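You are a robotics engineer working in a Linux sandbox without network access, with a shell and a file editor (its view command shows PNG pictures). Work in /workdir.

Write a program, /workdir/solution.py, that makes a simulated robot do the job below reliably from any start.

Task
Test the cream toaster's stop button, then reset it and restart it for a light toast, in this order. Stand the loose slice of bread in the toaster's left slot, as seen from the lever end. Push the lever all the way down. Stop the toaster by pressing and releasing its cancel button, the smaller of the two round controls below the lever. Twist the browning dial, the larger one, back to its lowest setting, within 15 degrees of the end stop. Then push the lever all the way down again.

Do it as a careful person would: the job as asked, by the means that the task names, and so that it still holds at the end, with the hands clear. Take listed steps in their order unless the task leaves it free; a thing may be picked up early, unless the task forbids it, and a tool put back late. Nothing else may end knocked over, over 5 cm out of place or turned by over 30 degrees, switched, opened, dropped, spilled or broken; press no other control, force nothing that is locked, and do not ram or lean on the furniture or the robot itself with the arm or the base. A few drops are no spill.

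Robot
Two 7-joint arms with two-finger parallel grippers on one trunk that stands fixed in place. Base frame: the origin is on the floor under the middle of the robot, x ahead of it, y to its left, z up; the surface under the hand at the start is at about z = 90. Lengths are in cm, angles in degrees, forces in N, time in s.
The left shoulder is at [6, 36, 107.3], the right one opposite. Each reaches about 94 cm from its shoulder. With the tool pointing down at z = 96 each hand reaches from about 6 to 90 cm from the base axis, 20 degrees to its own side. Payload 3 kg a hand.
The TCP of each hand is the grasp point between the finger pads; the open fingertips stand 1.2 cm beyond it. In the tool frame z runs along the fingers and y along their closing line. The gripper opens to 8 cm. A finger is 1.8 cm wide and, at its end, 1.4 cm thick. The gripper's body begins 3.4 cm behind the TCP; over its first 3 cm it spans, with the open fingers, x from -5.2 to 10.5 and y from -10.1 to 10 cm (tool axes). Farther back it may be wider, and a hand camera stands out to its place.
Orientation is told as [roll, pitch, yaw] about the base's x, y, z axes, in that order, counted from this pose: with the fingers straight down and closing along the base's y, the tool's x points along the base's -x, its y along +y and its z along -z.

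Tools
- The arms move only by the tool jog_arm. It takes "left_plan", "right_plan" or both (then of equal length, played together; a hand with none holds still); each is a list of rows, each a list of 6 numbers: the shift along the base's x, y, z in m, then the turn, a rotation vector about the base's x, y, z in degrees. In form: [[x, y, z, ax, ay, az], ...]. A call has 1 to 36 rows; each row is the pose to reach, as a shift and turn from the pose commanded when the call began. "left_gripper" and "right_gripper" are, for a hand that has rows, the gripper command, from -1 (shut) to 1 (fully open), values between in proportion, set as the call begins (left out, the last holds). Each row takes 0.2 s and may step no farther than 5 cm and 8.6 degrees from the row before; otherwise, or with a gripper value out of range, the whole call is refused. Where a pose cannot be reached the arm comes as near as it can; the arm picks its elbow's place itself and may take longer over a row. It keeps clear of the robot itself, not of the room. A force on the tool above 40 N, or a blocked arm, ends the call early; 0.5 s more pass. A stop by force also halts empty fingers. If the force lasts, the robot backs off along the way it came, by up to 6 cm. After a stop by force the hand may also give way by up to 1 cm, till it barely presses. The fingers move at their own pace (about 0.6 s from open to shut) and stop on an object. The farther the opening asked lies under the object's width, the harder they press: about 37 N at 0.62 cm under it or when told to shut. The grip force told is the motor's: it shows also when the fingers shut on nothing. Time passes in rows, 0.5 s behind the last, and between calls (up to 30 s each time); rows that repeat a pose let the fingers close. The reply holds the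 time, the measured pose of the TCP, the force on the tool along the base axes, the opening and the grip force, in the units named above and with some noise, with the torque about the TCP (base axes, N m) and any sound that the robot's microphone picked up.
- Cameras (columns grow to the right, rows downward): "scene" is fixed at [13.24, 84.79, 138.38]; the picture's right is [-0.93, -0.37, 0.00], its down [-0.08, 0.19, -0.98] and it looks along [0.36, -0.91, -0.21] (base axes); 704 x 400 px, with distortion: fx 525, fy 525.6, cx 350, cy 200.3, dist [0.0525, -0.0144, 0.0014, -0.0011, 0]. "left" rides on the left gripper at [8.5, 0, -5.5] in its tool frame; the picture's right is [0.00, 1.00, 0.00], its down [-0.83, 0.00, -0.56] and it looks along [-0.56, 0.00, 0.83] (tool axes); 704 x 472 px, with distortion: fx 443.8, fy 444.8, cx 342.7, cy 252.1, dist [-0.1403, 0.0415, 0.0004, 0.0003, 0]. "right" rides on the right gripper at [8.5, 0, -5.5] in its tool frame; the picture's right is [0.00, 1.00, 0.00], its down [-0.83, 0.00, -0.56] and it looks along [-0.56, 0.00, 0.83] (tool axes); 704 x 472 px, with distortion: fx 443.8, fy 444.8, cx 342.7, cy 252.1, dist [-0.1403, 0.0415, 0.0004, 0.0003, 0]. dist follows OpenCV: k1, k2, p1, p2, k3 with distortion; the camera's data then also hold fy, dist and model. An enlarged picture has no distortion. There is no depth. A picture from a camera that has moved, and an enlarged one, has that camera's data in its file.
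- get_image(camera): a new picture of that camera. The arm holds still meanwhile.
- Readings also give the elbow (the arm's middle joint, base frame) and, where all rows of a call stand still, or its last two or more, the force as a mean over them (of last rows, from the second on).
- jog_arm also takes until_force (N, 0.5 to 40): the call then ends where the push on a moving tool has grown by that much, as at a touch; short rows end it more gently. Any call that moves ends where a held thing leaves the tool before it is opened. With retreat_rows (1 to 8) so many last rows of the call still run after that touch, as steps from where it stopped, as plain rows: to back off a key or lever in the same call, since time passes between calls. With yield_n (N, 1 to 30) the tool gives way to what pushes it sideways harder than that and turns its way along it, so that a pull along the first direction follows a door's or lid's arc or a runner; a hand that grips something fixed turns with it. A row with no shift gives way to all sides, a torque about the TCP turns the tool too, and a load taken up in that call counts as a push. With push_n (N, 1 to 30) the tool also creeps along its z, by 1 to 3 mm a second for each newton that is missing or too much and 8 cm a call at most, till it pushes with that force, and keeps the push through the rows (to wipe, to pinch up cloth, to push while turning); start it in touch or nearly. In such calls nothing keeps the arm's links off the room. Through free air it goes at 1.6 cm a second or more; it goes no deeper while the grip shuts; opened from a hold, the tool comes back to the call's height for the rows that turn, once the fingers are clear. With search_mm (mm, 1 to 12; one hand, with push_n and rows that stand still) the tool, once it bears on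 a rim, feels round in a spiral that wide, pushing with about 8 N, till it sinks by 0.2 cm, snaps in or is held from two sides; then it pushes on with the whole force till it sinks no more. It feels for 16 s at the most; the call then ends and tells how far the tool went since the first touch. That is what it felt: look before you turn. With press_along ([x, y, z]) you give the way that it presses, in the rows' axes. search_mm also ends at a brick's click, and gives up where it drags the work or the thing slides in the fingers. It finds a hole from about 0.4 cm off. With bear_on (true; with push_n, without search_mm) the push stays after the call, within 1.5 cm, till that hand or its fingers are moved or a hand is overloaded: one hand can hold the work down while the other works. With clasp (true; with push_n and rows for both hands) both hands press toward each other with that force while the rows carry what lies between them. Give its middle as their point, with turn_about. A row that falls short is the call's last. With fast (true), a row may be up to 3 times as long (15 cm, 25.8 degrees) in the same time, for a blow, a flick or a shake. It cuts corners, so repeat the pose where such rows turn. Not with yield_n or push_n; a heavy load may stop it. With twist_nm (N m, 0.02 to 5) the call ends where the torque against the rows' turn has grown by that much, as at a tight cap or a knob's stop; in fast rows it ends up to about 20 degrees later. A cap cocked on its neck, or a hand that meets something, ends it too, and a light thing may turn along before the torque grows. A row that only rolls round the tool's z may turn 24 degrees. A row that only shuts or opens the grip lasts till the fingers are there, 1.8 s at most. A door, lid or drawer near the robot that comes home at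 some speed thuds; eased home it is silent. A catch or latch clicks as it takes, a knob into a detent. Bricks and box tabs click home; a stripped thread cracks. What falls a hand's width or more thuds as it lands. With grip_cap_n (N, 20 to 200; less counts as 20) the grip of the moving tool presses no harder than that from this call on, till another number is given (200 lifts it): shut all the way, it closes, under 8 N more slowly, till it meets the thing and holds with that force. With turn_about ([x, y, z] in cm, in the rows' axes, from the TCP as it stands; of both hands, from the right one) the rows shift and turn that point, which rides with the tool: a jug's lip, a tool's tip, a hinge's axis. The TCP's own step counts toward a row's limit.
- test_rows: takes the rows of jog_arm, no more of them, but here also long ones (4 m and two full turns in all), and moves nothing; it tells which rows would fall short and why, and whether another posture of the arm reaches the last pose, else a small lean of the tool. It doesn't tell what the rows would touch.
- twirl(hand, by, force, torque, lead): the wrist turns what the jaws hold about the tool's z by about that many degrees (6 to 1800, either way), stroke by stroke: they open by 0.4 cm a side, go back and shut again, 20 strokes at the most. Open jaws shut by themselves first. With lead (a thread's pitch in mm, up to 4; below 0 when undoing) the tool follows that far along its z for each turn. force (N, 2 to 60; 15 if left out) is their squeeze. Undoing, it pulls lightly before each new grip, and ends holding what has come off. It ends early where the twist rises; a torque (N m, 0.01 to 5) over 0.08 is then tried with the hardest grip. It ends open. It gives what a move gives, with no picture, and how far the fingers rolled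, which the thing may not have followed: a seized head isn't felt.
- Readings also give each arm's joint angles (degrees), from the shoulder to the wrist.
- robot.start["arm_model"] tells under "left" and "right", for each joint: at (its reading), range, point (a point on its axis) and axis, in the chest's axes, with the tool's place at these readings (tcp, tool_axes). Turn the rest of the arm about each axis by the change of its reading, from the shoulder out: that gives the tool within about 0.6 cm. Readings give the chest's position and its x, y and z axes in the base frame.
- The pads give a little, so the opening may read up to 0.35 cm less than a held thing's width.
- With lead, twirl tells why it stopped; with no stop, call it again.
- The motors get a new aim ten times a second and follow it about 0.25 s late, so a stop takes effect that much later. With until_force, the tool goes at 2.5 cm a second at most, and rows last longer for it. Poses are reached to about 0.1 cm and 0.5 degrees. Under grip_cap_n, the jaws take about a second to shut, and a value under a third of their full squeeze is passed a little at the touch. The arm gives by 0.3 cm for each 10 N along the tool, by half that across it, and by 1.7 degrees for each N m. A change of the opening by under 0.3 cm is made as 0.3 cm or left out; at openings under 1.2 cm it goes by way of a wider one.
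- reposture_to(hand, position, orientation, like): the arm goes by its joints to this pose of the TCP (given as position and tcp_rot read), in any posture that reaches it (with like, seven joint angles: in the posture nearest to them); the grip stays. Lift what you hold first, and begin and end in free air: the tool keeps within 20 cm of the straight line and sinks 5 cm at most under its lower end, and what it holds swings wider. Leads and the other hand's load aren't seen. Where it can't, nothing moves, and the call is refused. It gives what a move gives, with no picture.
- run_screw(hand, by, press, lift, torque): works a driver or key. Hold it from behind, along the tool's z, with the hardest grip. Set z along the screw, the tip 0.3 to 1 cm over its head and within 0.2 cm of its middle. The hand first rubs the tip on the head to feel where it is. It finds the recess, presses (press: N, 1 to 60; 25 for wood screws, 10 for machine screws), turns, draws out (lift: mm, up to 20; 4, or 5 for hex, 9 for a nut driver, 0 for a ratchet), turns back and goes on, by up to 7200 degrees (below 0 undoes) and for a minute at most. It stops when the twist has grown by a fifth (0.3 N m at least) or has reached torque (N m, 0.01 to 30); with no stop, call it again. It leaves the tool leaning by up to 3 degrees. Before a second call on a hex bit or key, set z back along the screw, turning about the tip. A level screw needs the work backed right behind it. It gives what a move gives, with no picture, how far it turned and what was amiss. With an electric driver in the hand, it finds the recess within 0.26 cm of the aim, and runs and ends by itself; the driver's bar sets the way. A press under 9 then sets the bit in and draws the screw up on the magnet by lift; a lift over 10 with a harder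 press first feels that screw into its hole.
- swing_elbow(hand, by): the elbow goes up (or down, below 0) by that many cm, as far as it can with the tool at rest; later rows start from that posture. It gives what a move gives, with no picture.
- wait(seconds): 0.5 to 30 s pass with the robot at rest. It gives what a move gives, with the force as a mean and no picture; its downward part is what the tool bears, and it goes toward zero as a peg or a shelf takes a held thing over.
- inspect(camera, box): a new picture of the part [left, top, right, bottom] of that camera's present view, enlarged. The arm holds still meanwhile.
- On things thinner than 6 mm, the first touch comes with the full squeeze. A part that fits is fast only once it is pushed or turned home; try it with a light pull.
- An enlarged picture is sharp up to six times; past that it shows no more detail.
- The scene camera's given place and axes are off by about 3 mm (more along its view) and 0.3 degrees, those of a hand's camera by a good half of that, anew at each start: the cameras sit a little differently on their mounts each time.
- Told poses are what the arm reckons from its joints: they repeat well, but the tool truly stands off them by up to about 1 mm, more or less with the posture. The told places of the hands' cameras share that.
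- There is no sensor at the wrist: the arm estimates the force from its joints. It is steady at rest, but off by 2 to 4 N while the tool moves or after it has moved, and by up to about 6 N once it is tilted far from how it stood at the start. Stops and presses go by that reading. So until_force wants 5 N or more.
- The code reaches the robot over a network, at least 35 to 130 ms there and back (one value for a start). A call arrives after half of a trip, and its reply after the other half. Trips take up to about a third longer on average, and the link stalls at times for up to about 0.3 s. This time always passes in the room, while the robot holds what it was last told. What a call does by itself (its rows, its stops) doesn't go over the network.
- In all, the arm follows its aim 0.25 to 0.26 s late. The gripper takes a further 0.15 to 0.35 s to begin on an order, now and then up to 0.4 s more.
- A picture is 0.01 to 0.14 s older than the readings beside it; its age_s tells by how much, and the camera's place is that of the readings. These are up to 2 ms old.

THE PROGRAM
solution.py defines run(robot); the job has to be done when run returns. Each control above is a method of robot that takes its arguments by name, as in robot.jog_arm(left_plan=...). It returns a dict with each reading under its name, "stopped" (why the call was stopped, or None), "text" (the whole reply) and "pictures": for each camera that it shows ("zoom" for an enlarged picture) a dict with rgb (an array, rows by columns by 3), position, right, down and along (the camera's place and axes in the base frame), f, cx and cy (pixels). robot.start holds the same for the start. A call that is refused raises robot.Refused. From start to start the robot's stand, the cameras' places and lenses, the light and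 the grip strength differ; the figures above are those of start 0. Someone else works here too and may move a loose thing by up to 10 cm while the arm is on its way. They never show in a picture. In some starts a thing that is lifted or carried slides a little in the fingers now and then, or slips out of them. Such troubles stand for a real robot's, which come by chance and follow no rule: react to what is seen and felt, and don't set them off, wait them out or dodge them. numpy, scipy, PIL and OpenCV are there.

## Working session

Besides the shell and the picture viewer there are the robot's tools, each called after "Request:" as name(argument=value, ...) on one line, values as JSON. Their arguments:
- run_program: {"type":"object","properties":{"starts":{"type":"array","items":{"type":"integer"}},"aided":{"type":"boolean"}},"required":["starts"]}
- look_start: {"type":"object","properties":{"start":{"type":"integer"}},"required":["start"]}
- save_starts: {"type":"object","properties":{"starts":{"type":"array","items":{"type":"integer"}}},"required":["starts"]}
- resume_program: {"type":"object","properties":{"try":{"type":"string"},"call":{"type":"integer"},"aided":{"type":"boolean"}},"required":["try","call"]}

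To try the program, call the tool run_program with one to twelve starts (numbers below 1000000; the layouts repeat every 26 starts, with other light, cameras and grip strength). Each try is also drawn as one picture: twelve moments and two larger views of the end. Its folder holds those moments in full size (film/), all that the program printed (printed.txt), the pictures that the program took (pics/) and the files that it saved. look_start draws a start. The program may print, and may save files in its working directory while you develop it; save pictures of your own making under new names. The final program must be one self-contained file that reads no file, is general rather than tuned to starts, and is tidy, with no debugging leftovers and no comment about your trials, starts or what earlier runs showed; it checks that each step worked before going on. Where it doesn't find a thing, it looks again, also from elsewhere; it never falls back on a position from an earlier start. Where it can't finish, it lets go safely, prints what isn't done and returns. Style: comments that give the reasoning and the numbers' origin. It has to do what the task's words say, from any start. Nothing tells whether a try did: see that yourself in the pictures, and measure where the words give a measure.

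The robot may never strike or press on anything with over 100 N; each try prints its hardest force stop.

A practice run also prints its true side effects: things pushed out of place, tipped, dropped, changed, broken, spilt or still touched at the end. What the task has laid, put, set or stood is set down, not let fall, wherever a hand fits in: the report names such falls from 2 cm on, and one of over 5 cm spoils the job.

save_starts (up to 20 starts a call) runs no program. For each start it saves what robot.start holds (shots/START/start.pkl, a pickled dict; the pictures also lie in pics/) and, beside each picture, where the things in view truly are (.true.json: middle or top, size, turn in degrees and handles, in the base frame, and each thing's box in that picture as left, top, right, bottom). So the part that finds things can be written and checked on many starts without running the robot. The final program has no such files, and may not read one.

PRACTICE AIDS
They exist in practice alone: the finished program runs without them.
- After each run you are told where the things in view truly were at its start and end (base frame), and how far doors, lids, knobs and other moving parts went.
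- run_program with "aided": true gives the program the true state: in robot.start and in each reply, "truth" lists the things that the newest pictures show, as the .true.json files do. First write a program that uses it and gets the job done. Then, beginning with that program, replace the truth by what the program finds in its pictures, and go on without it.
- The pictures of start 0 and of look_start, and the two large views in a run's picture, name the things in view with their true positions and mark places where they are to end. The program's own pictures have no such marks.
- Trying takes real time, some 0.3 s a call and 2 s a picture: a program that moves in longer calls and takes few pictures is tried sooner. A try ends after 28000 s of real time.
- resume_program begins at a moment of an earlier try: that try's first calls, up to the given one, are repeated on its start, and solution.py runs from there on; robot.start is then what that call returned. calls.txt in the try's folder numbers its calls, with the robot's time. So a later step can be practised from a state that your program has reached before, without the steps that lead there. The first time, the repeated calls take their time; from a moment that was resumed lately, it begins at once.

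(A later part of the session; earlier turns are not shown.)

```bash
cd /workdir/dev; ls; cat build.sh; wc -l p1_see.py p2_arm.py p3_job.py dbg.py; cat p3_job.py
```

```text
build.sh
dbg.py
e1.py
e2.py
e3.py
e4.py
e5.py
e6.py
e7.py
e8.py
e9.py
lg.sh
lib.py
m1.png
m2.png
mk.sh
mont.py
p1_see.py
p2_arm.py
p3_job.py
p3_v1.py
reach.py
short.sh
summ.py
summ2.py
t1.py
t2.py
t3.py
t4.py
t5.py
t6.py
t7.py
t8.py
t9.py
tools.py
v.sh
#!/bin/bash
# build.sh [dbg [extra.py]]
cd /workdir/dev
cat p1_see.py p2_arm.py p3_job.py > ../solution.py
if [ "$1" = dbg ]; then
  echo "_WRAP='mount_error search_toaster update_toaster find_slice find_plate shift_of_slice lever_travel read_dial measure_held slots_hidden'.split()" >> ../solution.py
  [ -n "$2" ] && cat $2 >> ../solution.py
  cat dbg.py >> ../solution.py
fi
python3 -m py_compile ../solution.py
  314 p1_see.py
   84 p2_arm.py
  357 p3_job.py
   47 dbg.py
  802 total


# --------------------------------------------------------------------------------------- job

OVERHANG = 2.4        # of the slice past a rim: room for a finger, yet too little to droop
PINCH = 0.8           # opening that holds the soft slice at under 1 N; at 1.2 it slides out
ENTRY_PITCH = 44.0    # with less pitch the arm cannot reach over a toaster that stands far back
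SEATED_PITCH = 37.0   # the same at the foot of the way down


def ground(points, plate):
    """Height of the counter or the plate under points: a flat floor and a sloping rim."""
    if plate is None:
        return np.full(len(points), COUNTER)
    radius = np.linalg.norm((points - plate)[:, :2], axis=1)
    dish = np.interp(radius, (5.0, 7.8), (0.95, 2.4))
    return COUNTER + np.where(radius < PLATE_RADIUS + 0.5, dish, 0.0)


def sides_of(outline):
    """The middle of a lying slice and the outward directions of its four edges."""
    middle, _, angle = cv2.minAreaRect(outline[:, :2].astype(np.float32))
    return np.append(middle, COUNTER), [turn(Z, angle + a) @ X for a in range(0, 360, 90)]


def extent(outline, middle, way):
    """How far the slice reaches from its middle along way, over the width of the fingers."""
    offsets = outline - middle
    return (offsets[np.abs(offsets @ np.cross(Z, way)) < 1.5] @ way).max()


class Job:
    def __init__(self, robot):
        self.robot = robot
        self.left, self.right = Arm(robot, "left"), Arm(robot, "right")
        self.toaster = None

    def start_view(self, arm):
        picture = self.robot.start["pictures"][arm.side]
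        return View(picture, View(picture).axes.T @ CAMERA_AXES @ arm.mount, arm.grey)

    # ---- the toaster's place

    def at(self, *point):
        return placed(self.toaster, point)[0]

    def facing(self, pitch, yaw=0.0):
        return tilted(pitch, self.toaster[2] + yaw)

    def find_toaster(self):
        """Search with the left camera: from where it starts, then from a row of high places."""
        pose, quality = search_toaster(self.start_view(self.left))
        for y in (5, -15, 30):
            if quality > 0.25:
                break
            self.left.travel((np.array([45.0, max(y, 5), 130.0]), tilted(15, min(y, 0))))
            pose, quality = search_toaster(self.left.view())
        if quality <= 0.25:
            raise Trouble("the toaster was not found")
        self.toaster = pose
        self.watch_toaster()

    def update_toaster(self, view):
        """Fit the toaster anew, since it is loose.  Returns whether it stood where it was."""
        pose, quality = fit_toaster(view, self.toaster)
        if quality < 0.3:
            pose, quality = search_toaster(view)
        if quality < 0.3:
            raise Trouble("the toaster was lost from sight")
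        stayed = np.linalg.norm(pose[:2] - self.toaster[:2]) < 1.5
        self.toaster = pose
        return stayed

    def watch_toaster(self):
        """Put the left camera beside the toaster, where it sees the slots and a held slice."""
        for _ in range(3):
            self.left.travel(aimed_pose(self.at(-8, 28, 39), self.at(3, 0, 27)))
            if self.update_toaster(self.left.view()):
                return

    # ---- taking the slice

    def look_down(self, target):
        """The right camera looks at target from 25 cm up, with the open fingers out of the way."""
        tcp, axes = camera_pose(target * (1, 1, 0) + (-6, 0, COUNTER + 27), tilted(-12))
        above = np.append(self.right.tcp[:2], max(self.right.tcp[2], tcp[2] - 4))
        self.right.travel((above, self.right.axes), (tcp, axes), gap=8)
        return self.right.view()

    def spot_slice(self, view):
        return find_slice(view, np.array([60, -15, COUNTER + 2.5]), X, Y, (35, 65), 0.2)

    def survey(self, near):
        """Outline of the lying slice and the middle of the plate beside or under it, if any."""
        places = [near] if near is not None else []
        places += [np.array([55.0, y, COUNTER]) for y in (-35, -10, -55)]
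        for place in places:
            view = self.look_down(place)
            outline = self.spot_slice(view)
            if outline is None:
                continue
            middle = sides_of(outline)[0]
            if np.linalg.norm((middle - place)[:2]) > 4:
                view = self.look_down(middle)
            plate, quality = find_plate(view, middle)
            plate = plate if quality > 0.25 else None
            # A slice that has left the plate's floor is borne up by the rim.
            away = np.inf if plate is None else np.linalg.norm(middle - plate)
            height = np.interp(away, (0, 5.5, 9, 13), (2.6, 3.5, 2.8, SLICE_THICK))
            outline = find_slice(view, middle + height * Z, X, Y, (10, 10))
            if outline is not None:
                return outline, plate
        raise Trouble("the slice was not found")

    def push_slice(self, outline, plate, way, distance):
        """Slide the slice along way with the shut fingers, which skim the plate 3 mm clear."""
        middle = sides_of(outline)[0]
        rear = -extent(outline, middle, -way)
        sole = lattice((-0.9, 0.9), (-1.2, 0.0, 1.2), (1.2,))

        def pose(along):
            spot = middle + along * way
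            # Leaning forward lifts the fingers' heel off the slope behind the slice.
            behind = 0 if plate is None else (plate - spot) @ way
            axes = tilted(np.interp(behind, (-1, 2.5, 4.5), (0, 5, 14)), heading(-way))
            tcp = spot - axes @ (0.9, 0, 1.2)
            corners = tcp + sole @ axes.T
            return tcp + Z * ((ground(corners, plate) - corners[:, 2]).max() + 0.3), axes

        tcp, axes = pose(rear - 0.6)
        self.right.travel((tcp + 5 * Z, axes), gap=0)
        if shift_of_slice(self.right.view(), outline) > 1.0:
            return
        if not self.right.move((tcp, axes), step=1.0, until_force=6):
            self.right.move(*map(pose, np.arange(rear + distance, rear - 0.6, -0.7)[::-1]),
                            step=0.8, until_force=8)
        self.right.move((self.right.tcp - 0.7 * way + 2 * Z, self.right.axes), step=1.0)

    def scoop_slice(self, outline, way):
        """Put one finger under the overhanging edge, pinch the slice and hang it upright.

        The hand is 20 cm wide, so the counter lets it lean only 42 degrees from upright.  It comes
        35 degrees askew, so that the slice later hangs level from a hand that reaches forward.
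        """
        middle = sides_of(outline)[0]
        middle = middle - 1.3 * np.cross(Z, way)            # the askew fingers end up mid-edge
        edge = middle + extent(outline, middle, way) * way + 2.5 * Z
        axes = turn(Z, heading(-way) - 125) @ turn(X, 42) @ DOWN
        across = axes[:, 1]
        tcp = edge + 0.6 * axes[:, 2] + 2.8 * across        # the edge meets the lower pad's root
        self.right.travel((tcp + 3 * way + 9 * Z, axes), gap=5.6)
        if shift_of_slice(self.right.view(), outline) > 1.2:
            return False
        if self.right.move((tcp + 3 * way, axes), step=1.5, until_force=7):
            return False
        tcp, under = tcp - 0.6 * way + 1.8 * Z, tcp
        self.right.move((under, axes), (tcp, axes), step=0.6)
        self.right.move((tcp - 0.5 * across, axes), step=0.2, gap=3)
        self.right.grip(PINCH)
        tcp = self.right.tcp
        self.right.travel((tcp - 2 * way + 4 * Z, axes),
                          (tcp - 4 * way + 12 * Z, tilted(35, heading(-way) - 90)),
                          step=1.0, swing=4)
        return True

    def take_slice(self, near):
        """Pick the slice up.  It is wider than the grip, so one edge is first made to overhang."""
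        for _ in range(8):
            outline, plate = self.survey(near)
            near, ways = sides_of(outline)
            way = max(ways, key=lambda w: -w[1])
            if plate is None or np.linalg.norm(near - plate) > PLATE_RADIUS:
                raise Trouble("the slice is off the plate")
            edge = near + extent(outline, near, way) * way - plate
            rim = np.sqrt(PLATE_RADIUS ** 2 - (edge @ np.cross(Z, way)) ** 2)
            missing = OVERHANG - (edge @ way - rim)
            if missing > 0.6:
                self.push_slice(outline, plate, way, missing)
                near = near + missing * way
            elif self.scoop_slice(outline, way):
                return near
        raise Trouble("the slice could not be picked up")

    # ---- loading it

    def see_held(self, normal=Y, offset=SLICE_THICK / 2):
        """The left camera's place and the outline of the held slice's face, in the tool frame."""
        tcp, axes = self.right.tcp, self.right.axes
        middle = tcp - 3.5 * Z + axes @ normal * offset
        view = self.left.view(middle, 10)
        along = unit(np.cross(axes @ normal, Z))
        outline = find_slice(view, middle, along, np.cross(along, axes @ normal), (10, 10),
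                             whole=False)
        return outline is not None and ((view.origin - tcp) @ axes, (outline - tcp) @ axes)

    def measure_held(self):
        """The plane of the held slice's face (tool frame), or None if the fingers are empty.

        The pinch twists the slice by some degrees.  It is shown to the left camera at two angles,
        and the true plane is the one on which the two outlines coincide.
        """
        sights = []
        for yaw in (45, 0):
            pose = self.at(-8, -2, 32), self.facing(ENTRY_PITCH, yaw)
            self.right.travel(pose, step=2.5, swing=5, hold=2)
            sights.append(self.see_held())
            if not sights[-1]:
                return None
        lower = np.array([turn(Y, a) @ -X for a in range(0, 181, 15)]) @ self.facing(ENTRY_PITCH)

        def score(planes):
            spans = []
            for eye, outline in sights:
                rays = outline[::4] - eye
                normals = np.column_stack([planes[:, 0], np.ones(len(planes)), planes[:, 1]])
                reach = (planes[:, 2] - normals @ eye)[:, None] / (normals @ rays.T)
                spans.append(((eye + reach[..., None] * rays) @ lower.T).max(1))
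            return -((spans[0] - spans[1]) ** 2).mean(1) - 0.05 * (planes[:, 2] - 0.6) ** 2

        (a, b, offset), misfit = refine(score, (0, 0, 0.6), (0.3, 0.3, 1.0), 6)
        return unit((a, 1, b)), offset

    def slot_pose(self, shape, normal, pitch, lowest):
        """The tool's pose that has the held slice in line with the left slot, this far down."""
        axes = turn(Z, 90 - heading(tilted(pitch) @ normal)) @ tilted(pitch)
        points = shape @ axes.T
        # The fingers are too thick for the slot, and their tips reach 1.5 below the TCP.
        z = max(lowest - points[:, 2].min(), TOASTER_TOP + 1.8)
        inside = points[points[:, 2] < max(points[:, 2].min() + 4, TOASTER_TOP + 1 - z)]
        x = SLOT_FROM + 1.0 + max(4.2, -inside[:, 0].min())
        y = SLOT_Y - (inside[:, 1].min() + inside[:, 1].max()) / 2
        return self.at(x, y, z), turn(Z, self.toaster[2]) @ axes

    def insert_slice(self, normal, offset):
        """Lower the slice into the left slot, one corner first, and let go on the carriage."""
        for _ in range(4):
            sight = self.see_held(normal, offset)
            if not sight:
                return False
            shape = sight[1] - normal * SLICE_THICK / 2
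            over = self.slot_pose(shape, normal, ENTRY_PITCH, TOASTER_TOP + 1.3)
            if np.linalg.norm(over[0] - self.right.tcp) < 0.6:
                break
            self.right.travel(over, step=2.5, hold=2)
            self.update_toaster(self.left.view())
        ways = [self.slot_pose(shape, normal, pitch, lowest) for pitch, lowest in
                zip(np.linspace(ENTRY_PITCH, SEATED_PITCH, 5),
                    np.linspace(TOASTER_TOP - 0.5, CARRIAGE + 0.1, 5))]
        self.right.move(*ways, step=0.6, until_force=7)
        self.right.grip(3.5)
        self.right.travel((self.right.tcp - 2 * self.right.axes[:, 2], self.right.axes),
                          (self.at(2, SLOT_Y, 28), self.facing(ENTRY_PITCH)), step=1.5)
        slots_hidden(self.left.view(), self.toaster)
        return True

    def load(self):
        self.find_toaster()
        outline = self.spot_slice(self.start_view(self.right))
        near = None if outline is None else sides_of(outline)[0]
        for _ in range(4):
            near = self.take_slice(near)
            self.right.travel((np.append(self.right.tcp[:2], COUNTER + 28), self.right.axes),
                              step=2.5)
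            plane = self.measure_held()
            if plane and self.insert_slice(*plane):
                return
        raise Trouble("the slice kept slipping")

    # ---- the controls

    def face_toaster(self):
        """Look at the lever end with the right camera.  Returns how far the lever is down."""
        for _ in range(3):
            self.right.travel(aimed_pose(self.at(-21, 0, 27), self.at(0, 0, 13)), gap=8)
            view = self.right.view()
            travel = self.update_toaster(view) and lever_travel(view, self.toaster)
            if travel is not False and travel is not None:
                return travel
        raise Trouble("the lever was not found")

    def push_lever(self):
        """Press the paddle down with the shut fingers, and see that it stays there."""
        self.face_toaster()
        for _ in range(3):
            # At this pitch the tips pass 0.4 clear of the toaster and bear 1.6 over the paddle's middle.
            axes, foot = self.facing(55), LEVER_UP - LEVER_TRAVEL + 1.6
            self.right.travel((self.at(-4, 0, LEVER_UP + 4), axes),
                              (self.at(-1.95, 0, LEVER_UP + 3), axes), gap=0, grip_cap_n=200)
            if self.right.gap > 0.5:
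                self.right.grip(0)
            self.right.move((self.at(-1.95, 0, foot + 0.3), axes), step=0.8, hold=1)
            self.right.move((self.at(-1.95, 0, foot - 1.0), axes), step=0.15, until_force=9)
            self.right.move((self.at(-2.3, 0, foot + 1.5), axes), (self.at(-8, 0, foot + 3), axes),
                            step=1.5)
            if self.face_toaster() > LEVER_TRAVEL - 0.8:
                slots_hidden(self.left.view(), self.toaster)
                return
        raise Trouble("the lever does not stay down")

    def cancel(self):
        """Press the button with one fingertip, the other in free air, until the lever is up."""
        for force in (10, 18, 28):
            axes = self.facing(45)
            tcp = self.at(*BUTTON) + 0.1 * Z - axes @ (-0.8, -2.2, 1.1)
            ahead = self.facing(90)[:, 2]
            self.right.travel((tcp - 6 * ahead + 3 * Z, axes), (tcp - 1.2 * ahead, axes), gap=3)
            self.right.move((tcp + (0.3 + force / 25) * ahead, axes), step=0.15, until_force=force)
            self.right.move((tcp - 6 * ahead + Z, axes), step=1.5)
            if self.face_toaster() < 1.0:
                return
        raise Trouble("the button did not release the lever")

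    def dial_pose(self, middle, twist, back):
        spin = turn(self.facing(90)[:, 2], twist)
        axes = spin @ self.facing(42)
        return middle - back * self.facing(90)[:, 2] - axes @ (0, 0, 0.3), axes

    def reset_dial(self):
        """Turn the dial anticlockwise to its stop, in strokes that keep the hand off the counter."""
        middle = self.at(*DIAL)
        for _ in range(5):
            self.right.travel(self.dial_pose(middle, 0, 5), gap=4.2)
            reading = read_dial(self.right.view(), self.toaster)
            if reading is None:
                self.face_toaster()
                middle = self.at(*DIAL)
                continue
            middle, angle = reading
            if angle < 7:
                return
            strokes = int(np.ceil(angle / 40))
            half = (angle + 2) / strokes / 2
            self.right.travel(self.dial_pose(middle, half, 2))
            for _ in range(strokes):
                self.right.move(self.dial_pose(middle, half, 0.05), step=0.6, until_force=7)
                self.right.grip(0, grip_cap_n=20)
                self.right.move(*[self.dial_pose(middle, a, 0.05)
                                  for a in np.linspace(half, -half, 9)[1:]], twist_nm=0.4)
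                self.right.grip(4.2)
                self.right.move(*[self.dial_pose(middle, a, 0.4) for a in (0, half)])
        raise Trouble("the dial did not reach its stop")


def run(robot):
    job = Job(robot)
    steps = [("stand the slice in the left slot", job.load),
             ("push the lever down", job.push_lever),
             ("press cancel", job.cancel),
             ("turn the dial to its lowest", job.reset_dial),
             ("push the lever down again", job.push_lever)]
    for number, (_, step) in enumerate(steps):
        try:
            step()
        except (Trouble, robot.Refused) as reason:
            print(f"Stopped: {reason}.  Not done: " + "; ".join(n for n, _ in steps[number:]))
            return
    print("Done.")
```

```bash
cd /workdir/dev; cat p2_arm.py; cat dbg.py
```

```text
# -------------------------------------------------------------------------------------- arms

class Arm:
    """One arm with its camera, moved to poses in the base frame."""

    def __init__(self, robot, side):
        self.robot, self.side = robot, side
        self.note(robot.start)
        first = View(robot.start["pictures"][side])
        self.grey, self.mount = first.grey, mount_error(first)

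    def note(self, reply):
        self.tcp = np.array(reply[self.side + "_position"], float)
        angles = reply[self.side + "_tcp_rot"]
        self.axes = Rotation.from_euler("xyz", angles, degrees=True).as_matrix() @ DOWN
        self.gap = reply[self.side + "_finger_gap"]
        self.reply = reply

    def move(self, *ways, step=4.0, swing=8.0, gap=None, hold=0, **options):
        """Go straight through the poses (tcp, axes).  Returns why it stopped early, if it did.

        step and swing are the most that one row shifts and turns, so they set the speed.
        """
        poses, (tcp, axes) = [], (self.tcp, self.axes)
        for goal, goal_axes in ways:
            spin = Rotation.from_matrix(goal_axes @ axes.T).as_rotvec(degrees=True)
            count = int(max(np.linalg.norm(goal - tcp) / step, np.linalg.norm(spin) / swing)) + 1
            for share in np.arange(1, count + 1) / count:
                poses.append((tcp + (goal - tcp) * share,
                              Rotation.from_rotvec(spin * share, degrees=True).as_matrix() @ axes))
            tcp, axes = goal, goal_axes
        poses += poses[-1:] * hold
        if gap is not None:
            options[self.side + "_gripper"] = gap / 4 - 1
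        for first in range(0, len(poses), 36):
            options[self.side + "_plan"] = [
                [*map(float, (p - self.tcp) / 100),
                 *map(float, Rotation.from_matrix(r @ self.axes.T).as_rotvec(degrees=True))]
                for p, r in poses[first:first + 36]]
            self.note(self.robot.jog_arm(**options))
            if self.reply["stopped"]:
                break
        return self.reply["stopped"]

    def is_at(self, tcp, axes):
        off = np.degrees(Rotation.from_matrix(axes @ self.axes.T).magnitude())
        return np.linalg.norm(tcp - self.tcp) < 1.0 and off < 4

    def travel(self, *ways, **options):
        """A move through free air, which has to arrive."""
        stopped = self.move(*ways, **options)
        if not self.is_at(*ways[-1]):
            raise Trouble(f"the {self.side} arm did not get through ({stopped or 'out of reach'})")

    def grip(self, gap, **options):
        self.move((self.tcp, self.axes), gap=gap, hold=5, **options)

    def view(self, around=None, half=None):
        """A new picture; enlarged to half cm round a point, if one is given."""
        if around is None:
            picture = self.robot.get_image(camera=self.side)["pictures"][self.side]
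        else:
            wide = self.robot.start["pictures"][self.side]
            local = CAMERA_AXES @ (self.axes.T @ (around - self.tcp) - CAMERA_AT)
            middle = wide["f"] * local[:2] / local[2] + (wide["cx"], wide["cy"])
            reach = wide["f"] * half / local[2]
            box = np.clip([middle - reach, middle + reach], 0, wide["rgb"].shape[1::-1])
            picture = self.robot.inspect(camera=self.side,
                                         box=[int(b) for b in box.ravel()])["pictures"]["zoom"]
        return View(picture, self.axes @ self.mount, self.grey)


def camera_pose(place, axes):
    """The pose of the tool with these axes that has its camera at place."""
    return place - axes @ CAMERA_AT, axes


def aimed_pose(place, target):
    """The pose of the tool that has its camera at place, level and looking at target."""
    sight = unit(target - place)
    lean = np.degrees(np.arccos(-sight[2]) - np.arccos(CAMERA_AXES[2, 2]))
    return camera_pose(place, tilted(lean, heading(sight)))


# ======== debugging wrapper (dev only)
import sys as _sys, inspect as _insp
np.set_printoptions(precision=2, suppress=True, linewidth=200)
_LOG = open('log.txt', 'w')
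def _log(*a): print(*a, file=_LOG, flush=True)
_T = {}
def _truth(rep):
    t = rep.get('truth')
    if isinstance(t, dict): t = t.get('things', t)
    for x in t or []: _T[x['name']] = x
    return {x['name'] for x in t or []}
def _caller():
    return '<'.join(f.function for f in _insp.stack()[2:7] if f.function not in ('w', 'move', 'travel', 'run', '_run', '<module>', '_move'))[:34]
_mv = Arm.move
def _move(self, *w, **k):
    r = _mv(self, *w, **k); R = self.reply; h = self.side
    extra = [l for l in R['text'].split('\n') if l.startswith('heard')]
    _log(f"t={R['clock']:.1f} {_caller()} {h[0]} p={self.tcp} e={np.linalg.norm(self.tcp-w[-1][0]):.2f} r={R[h+'_tcp_rot']} F={R[h+'_contact_force']} g={R[h+'_finger_gap']}/{R[h+'_grip_force']} q={np.round(R[h+'_joint angles']).astype(int).tolist()}", (r or '')[:70], *extra)
    return r
Arm.move = _move
_N = [0]
def _short(v):
    if isinstance(v, np.ndarray) and v.ndim == 2 and len(v) > 8: return f'outline[{v.min(0)}..{v.max(0)}]'
    if isinstance(v, tuple): return '(' + ', '.join(_short(x) for x in v) + ')'
    if isinstance(v, (float, np.floating)): return f'{v:.2f}'
    return str(v).replace('\n', '')
def _wrap(f, name):
    def w(*a, **k):
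        r = f(*a, **k); _log('   ', name, _short(r)); return r
    return w
for _n in _WRAP if '_WRAP' in globals() else ():
    if _n in globals(): globals()[_n] = _wrap(globals()[_n], _n)
    elif hasattr(Job, _n): setattr(Job, _n, _wrap(getattr(Job, _n), _n))
_run = run
def run(robot):
    for m in ('get_image', 'inspect'):
        def mk(f, m):
            def g(**k):
                rep = f(**k); seen = _truth(rep); _N[0] += 1
                s = _T.get('slice of bread') if 'slice of bread' in seen else None
                _log('  PIC', _N[0], m, k.get('camera'), s and (s['centre'], s.get('corners'), s.get('top_z')) or '')
                return rep
            return g
        setattr(robot, m, mk(getattr(robot, m), m))
    _run(robot)
```

```bash
cd /workdir/dev; cat p1_see.py
```

```text
"""Load a slice into the toaster, start it, cancel, turn the dial to its lowest, start it again.

The right hand does the work and the left hand's camera watches.  Lengths are in cm, angles in
degrees, forces in N.  Sizes of the toaster, the plate, the slice and the fingers were measured
in rectified camera pictures; where those things stand is found anew from the pictures.
"""
import cv2
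import numpy as np
from scipy.ndimage import map_coordinates
from scipy.spatial.transform import Rotation

X, Y, Z = np.eye(3)
COUNTER = 90.0                            # height of the work top, as the task gives it
DOWN = np.diag([-1.0, 1.0, -1.0])         # the tool's axes at roll = pitch = yaw = 0
CAMERA_AT = np.array([8.5, 0.0, -5.54])   # a hand camera's place in the tool frame
CAMERA_AXES = np.array([[0, 1, 0], [-0.8272, 0, -0.5619], [-0.5619, 0, 0.8272]])  # and its axes

# The toaster's own frame: origin on the counter under the middle of the lever end, x along the
# slots, y to the left as seen from that end.
TOASTER_TOP = 19.0
SLOT_FROM, SLOT_TO, SLOT_Y, SLOT_HALF = 5.1, 21.8, 2.8, 1.6
CARRIAGE = 12.0                           # what the slice stands on while the lever is up
SLIT_HALF, SLIT_FOOT = 0.35, 7.1          # the black slit that the lever runs in
LEVER_UP, LEVER_TRAVEL = 16.3, 7.6        # middle of the paddle, which stands out 2.6
BUTTON = np.array([-0.5, 3.0, 3.8])       # middle of its face; 1.3 across
DIAL = np.array([-1.35, -3.0, 3.8])       # middle of its face; 2.4 across

PLATE_RADIUS = 8.15
PLATE_RINGS = ((7.66, 1.95), (7.06, 1.77))  # radius and height of its two painted rings
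SLICE_THICK = 1.4
CRUST = 0.45                              # width of the brown margin round the crumb


class Trouble(Exception):
    """A step cannot be finished."""


# ---------------------------------------------------------------------------------- geometry

def unit(v):
    return np.asarray(v, float) / np.linalg.norm(v)


def turn(axis, degrees):
    return Rotation.from_rotvec(unit(axis) * np.radians(degrees)).as_matrix()


def heading(v):
    return np.degrees(np.arctan2(v[1], v[0]))


def tilted(pitch, yaw=0.0):
    """Tool axes with the fingers raised by pitch from straight down, towards the heading yaw."""
    return turn(Z, yaw) @ turn(Y, -pitch) @ DOWN


def lattice(*ranges):
    return np.stack(np.meshgrid(*ranges, indexing="ij"), -1).reshape(-1, len(ranges))


def placed(poses, points):
    """Points of a thing on the counter in the base frame, for each of its poses (x, y, yaw)."""
    x, y, yaw = (np.asarray(poses, float)[..., k, None] for k in range(3))
    a, b, c = np.atleast_2d(points).T
    cos, sin = np.cos(np.radians(yaw)), np.sin(np.radians(yaw))
    return np.stack([x + cos * a - sin * b, y + sin * a + cos * b, COUNTER + c + 0 * x], -1)


def refine(score, guess, span, rounds=5):
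    """Maximise score on a shrinking grid, which unlike a gradient copes with picture grain."""
    offsets = lattice(*[np.linspace(-s, s, 9) for s in span])
    best = np.asarray(guess, float)
    for k in range(rounds):
        trials = best + offsets * 0.45 ** k
        values = score(trials)
        best = trials[values.argmax()]
    return best, values.max()


# ------------------------------------------------------------------------------------ vision

class View:
    """A picture that is read at points in space.

    Its layers are logarithms, so that differences in them don't depend on the exposure:
    light is the brightness, warmth is red over blue, counted from the grey of the counter.
    """

    def __init__(self, picture, shift=0.0, grey=None):
        self.origin = np.array(picture["position"], float) + shift
        self.axes = np.array([picture[k] for k in ("right", "down", "along")], float)
        self.focal = np.array([picture["f"], picture.get("fy", picture["f"])])
        self.centre = np.array([picture["cx"], picture["cy"]])
        self.dist = picture.get("dist", (0.0,) * 5)
        rgb = cv2.GaussianBlur(picture["rgb"].astype(np.float32), (0, 0), 1.0) + 5
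        self.light = np.log(rgb.mean(2))
        warmth = np.log(rgb[..., 0] / rgb[..., 2])
        if grey is None:                  # the counter is the commonest colour in a wide view
            counts, levels = np.histogram(warmth, 200, (-0.5, 0.5))
            grey = levels[np.convolve(counts, np.ones(7), "same").argmax()]
        self.grey, self.warmth = grey, warmth - grey

    def pixels(self, points):
        local = (np.asarray(points, float) - self.origin) @ self.axes.T
        depth = np.maximum(local[..., 2], 1e-3)
        a, b = local[..., 0] / depth, local[..., 1] / depth
        k1, k2, p1, p2, k3 = self.dist
        r2 = a * a + b * b
        radial = 1 + r2 * (k1 + r2 * (k2 + r2 * k3))
        uv = np.stack([a * radial + 2 * p1 * a * b + p2 * (r2 + 2 * a * a),
                       b * radial + 2 * p2 * a * b + p1 * (r2 + 2 * b * b)], -1)
        return np.where(r2[..., None] < 1.5, uv * self.focal + self.centre, -1e3)

    def read(self, layer, points):
        """The layer where the points appear; NaN outside the picture."""
        uv = self.pixels(points)
        return map_coordinates(layer, [uv[..., 1], uv[..., 0]], order=1, cval=np.nan)

    def contrast(self, dark, bright):
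        """Mean contrast of point pairs.  It saturates, so no single edge outvotes the others."""
        step = self.read(self.light, bright) - self.read(self.light, dark)
        return np.nan_to_num(np.tanh(step)).mean(-1)


def pairs(edges, reach):
    """Dark and bright points to either side of edges: (from, to, towards bright, number)."""
    middle = np.vstack([np.linspace(a, b, n) for a, b, _, n in edges])
    across = np.vstack([np.tile(unit(d), (n, 1)) for _, _, d, n in edges])
    return middle - reach * across, middle + reach * across


def mount_error(view):
    """How far the hand camera sits off its told place (tool frame), from the open fingers.

    The edges between each dark pad and its white backing show against any background.
    """
    edges = []
    for s in (-1, 1):
        edges += [((0.9, s * 4.91, -0.4), (0.9, s * 4.91, 0.7), s * Y, 5),
                  ((0.9, s * 4.65, -0.74), (0.9, s * 4.1, -1.29), s * Y - Z, 4),
                  ((0.9, s * 4.1, 0.91), (0.9, s * 4.7, 0.91), Z, 4)]
    dark, bright = pairs(edges, 0.1)
    axes = view.axes.T @ CAMERA_AXES
    tcp = view.origin - axes @ CAMERA_AT

    def score(shifts):
        return view.contrast(tcp + (dark - shifts[:, None]) @ axes.T,
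                             tcp + (bright - shifts[:, None]) @ axes.T)

    shift, quality = refine(score, np.zeros(3), (0.45, 0.4, 0.6))
    return shift if quality > 0.4 else np.zeros(3)


def toaster_edges():
    """Outlines of the two slots, the lever's slit and the button: all dark on a bright ground."""
    edges = []
    for s in (-1, 1):
        for side in (-1, 1):
            y = s * SLOT_Y + side * SLOT_HALF
            edges.append(((SLOT_FROM + 1, y, TOASTER_TOP), (SLOT_TO - 1, y, TOASTER_TOP),
                          side * Y, 6))
        for x, out in ((SLOT_FROM, -X), (SLOT_TO, X)):
            edges.append(((x, s * SLOT_Y - 1, TOASTER_TOP), (x, s * SLOT_Y + 1, TOASTER_TOP),
                          out, 3))
        edges.append(((0, s * SLIT_HALF, SLIT_FOOT + 0.4), (0, s * SLIT_HALF, 15), s * Y, 8))
    edges.append(((0, -0.15, SLIT_FOOT), (0, 0.15, SLIT_FOOT), -Z, 3))
    for angle in range(0, 360, 45):
        out = turn(X, angle) @ Z
        rim = BUTTON + 0.25 * X + 0.7 * out
        edges.append((rim, rim, out, 1))
    return edges


def fit_toaster(view, guess):
    """Sharpen a pose (x, y, yaw) that is right to a centimetre.  Returns it and its quality."""
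    pose = guess
    for reach, span in ((0.4, (1.2, 1.2, 6.0)), (0.15, (0.4, 0.4, 1.5))):
        dark, bright = pairs(toaster_edges(), reach)
        pose, quality = refine(lambda p: view.contrast(placed(p, dark), placed(p, bright)),
                               pose, span, 4)
    return pose, quality


def search_toaster(view):
    """The best fit of the toaster anywhere within the arms' reach, lever end to the robot."""
    dark, bright = [], []
    for s in (-1, 1):
        for x in (6.5, 11, 15.5, 20):
            dark.append((x, s * SLOT_Y, TOASTER_TOP))
            bright.append((x, s * 6.2, TOASTER_TOP))
        for z in (8, 10.5, 13):
            dark.append((0, 0, z))
            bright.append((0, s * 3.5, z))
        dark += [(6.5, s * SLOT_Y, TOASTER_TOP), (20, s * SLOT_Y, TOASTER_TOP), DIAL, BUTTON]
        bright += [(3, s * SLOT_Y, TOASTER_TOP), (23.5, s * SLOT_Y, TOASTER_TOP),
                   (0, 0, 4), (0, s * 3, 7)]
    poses = lattice(np.arange(40, 95, 1.0), np.arange(-55, 55, 1.0), np.arange(-30, 31, 7.5))
    thickened = cv2.erode(view.light, np.ones((7, 7)))      # lest the grid step over the slit
    steps = view.read(view.light, placed(poses, bright)) - view.read(thickened, placed(poses, dark))
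    values = np.nan_to_num(np.tanh(steps)).mean(-1)
    return max((fit_toaster(view, poses[k]) for k in np.argsort(-values)[:4]), key=lambda f: f[1])


def disc(radius):
    size = 2 * int(round(radius)) + 1
    return cv2.getStructuringElement(cv2.MORPH_ELLIPSE, (size, size))


def find_slice(view, middle, u, v, half, cell=0.1, whole=True):
    """Outline of the slice's face on the plane through middle along u and v, or None.

    The crumb is an evenly warm patch, fenced in by the much warmer crust.  How warm it is depends
    on the light, so all likely levels are tried and the patch most like a slice is taken.  Unless
    whole, a corner of it may be hidden.
    """
    a, b = np.meshgrid(*[np.arange(-h, h, cell) for h in half])
    points = middle + a[..., None] * u + b[..., None] * v
    warmth = np.nan_to_num(view.read(view.warmth, points))
    warmest = cv2.dilate(warmth, disc(CRUST / cell))
    best, outline = (0.6 if whole else 0.35), None
    for level in np.arange(0.14, 0.62, 0.03):
        band = (np.abs(warmth - level) < 0.04 + 0.2 * level).astype(np.uint8)
        band = cv2.morphologyEx(band, cv2.MORPH_CLOSE, disc(1))
        band = cv2.morphologyEx(band, cv2.MORPH_OPEN, disc(0.7 / cell))
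        for contour in cv2.findContours(band, cv2.RETR_EXTERNAL, cv2.CHAIN_APPROX_NONE)[0]:
            short, long = sorted(np.array(cv2.minAreaRect(contour)[1]) * cell)
            if not (6.0 < short < 11.0 and 8.0 < long < 13.5):    # the crumb is 8.8 by 9.8
                continue
            area = cv2.contourArea(contour) * cell ** 2
            unfenced = (warmest[contour[:, 0, 1], contour[:, 0, 0]] < 1.2 * level + 0.09).mean()
            likeness = area / (short * long) - 0.5 * abs(np.log(area / 78)) - 0.3 * unfenced
            if likeness > best:
                patch = cv2.drawContours(np.zeros_like(band), [contour], -1, 1, -1)
                patch = cv2.dilate(patch, disc(CRUST / cell))
                rim = cv2.findContours(patch, cv2.RETR_EXTERNAL, cv2.CHAIN_APPROX_NONE)[0][0][:, 0]
                best, outline = likeness, points[rim[:, 1], rim[:, 0]]
    return outline


def find_plate(view, near):
    """Middle of the plate if one stands within 14 cm of near, from its dark painted rings."""
    around = np.array([turn(Z, a) @ X for a in range(0, 360, 8)])
    rings = np.vstack([around * r + Z * h for r, h in PLATE_RINGS])
    outward = np.vstack([around + 0.5 * Z] * 2) * 0.28

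    def score(places):
        at = np.column_stack([places, np.full(len(places), COUNTER)])[:, None] + rings
        line = view.read(view.light, at)
        ridge = np.minimum(view.read(view.light, at + outward),
                           view.read(view.light, at - outward)) - line
        return np.nan_to_num(np.clip(ridge / 0.15, 0, 1)).mean(-1)

    places = near[:2] + lattice(*[np.arange(-14, 14, 0.2)] * 2)
    middle, quality = refine(score, places[score(places).argmax()], (0.2, 0.2), 2)
    return np.append(middle, COUNTER), quality


def shift_of_slice(view, outline):
    """How far the lying slice now is from outline.  A part of it in view is enough for this."""
    rim = outline[::max(1, len(outline) // 60)]
    inward = rim.mean(0) - rim
    inward /= np.linalg.norm(inward, axis=1)[:, None]

    def score(shifts):
        at = rim + np.column_stack([shifts, np.zeros(len(shifts))])[:, None]
        step = view.read(view.warmth, at + 0.3 * inward) - view.read(view.warmth, at - 0.8 * inward)
        return np.nan_to_num(np.clip(step / 0.15, -1, 1)).mean(-1)

    shifts = lattice(*[np.arange(-4, 4.1, 0.25)] * 2)
    values = score(shifts) - 0.02 * np.linalg.norm(shifts, axis=1)
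    return np.linalg.norm(shifts[values.argmax()]) if values.max() > 0.1 else np.inf


def slots_hidden(view, toaster):
    """How many cm of the left and of the right slot are hidden, seen from the left and above."""
    along = np.arange(SLOT_FROM + 0.5, SLOT_TO - 0.4, 0.25)
    cream = np.nanmedian(view.read(view.light, placed(toaster, lattice(along, (6.2,), (TOASTER_TOP,)))))
    return tuple(0.25 * np.sum(view.read(view.light, placed(toaster, lattice(
        along, (y,), (TOASTER_TOP,)))) > cream - 0.8) for y in (SLOT_Y - 0.8, -SLOT_Y - 1.1))


def lever_travel(view, toaster):
    """How far the lever is down: the paddle is the one dark thing beside the slit."""
    travels = np.arange(-0.6, LEVER_TRAVEL + 0.7, 0.1)
    paddle = lattice((-2.0,), (-1.2, -0.8, 0.8, 1.2), LEVER_UP + np.linspace(-0.9, 0.9, 7))
    light = np.array([view.read(view.light, placed(toaster, paddle - t * Z)).mean()
                      for t in travels])
    if np.isnan(light).any() or np.median(light) - light.min() < 0.4:
        return None
    return travels[light.argmin()]


def read_dial(view, toaster):
    """The middle of the dial's face, and its white pointer's angle, clockwise from the top.

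    The pointer stands at the top, on the figure 1, when the dial is at its lowest stop.
    """
    axes = turn(Z, toaster[2])
    angles = np.arange(-55, 305)
    spokes = np.array([axes @ turn(X, a) @ Z for a in angles])
    lower = spokes[(angles > 70) & (angles < 290)][::10]    # the knob's side hides the upper rim
    guess = placed(toaster, DIAL)[0]

    def score(shifts):
        at = (guess + shifts @ axes.T[1:])[:, None]
        return view.contrast(at + 1.05 * lower, at + 1.3 * lower)

    shift, quality = refine(score, np.zeros(2), (0.8, 0.8))
    middle = guess + shift @ axes.T[1:]
    light = view.read(view.light, middle + spokes[:, None] * np.linspace(0.5, 1.0, 6)[:, None])
    light = np.convolve(np.nan_to_num(light).mean(1), np.ones(11) / 11, "same")
    if quality < 0.3 or light.max() - np.median(light) < 0.4:
        return None
    return middle, angles[light.argmax()]
```

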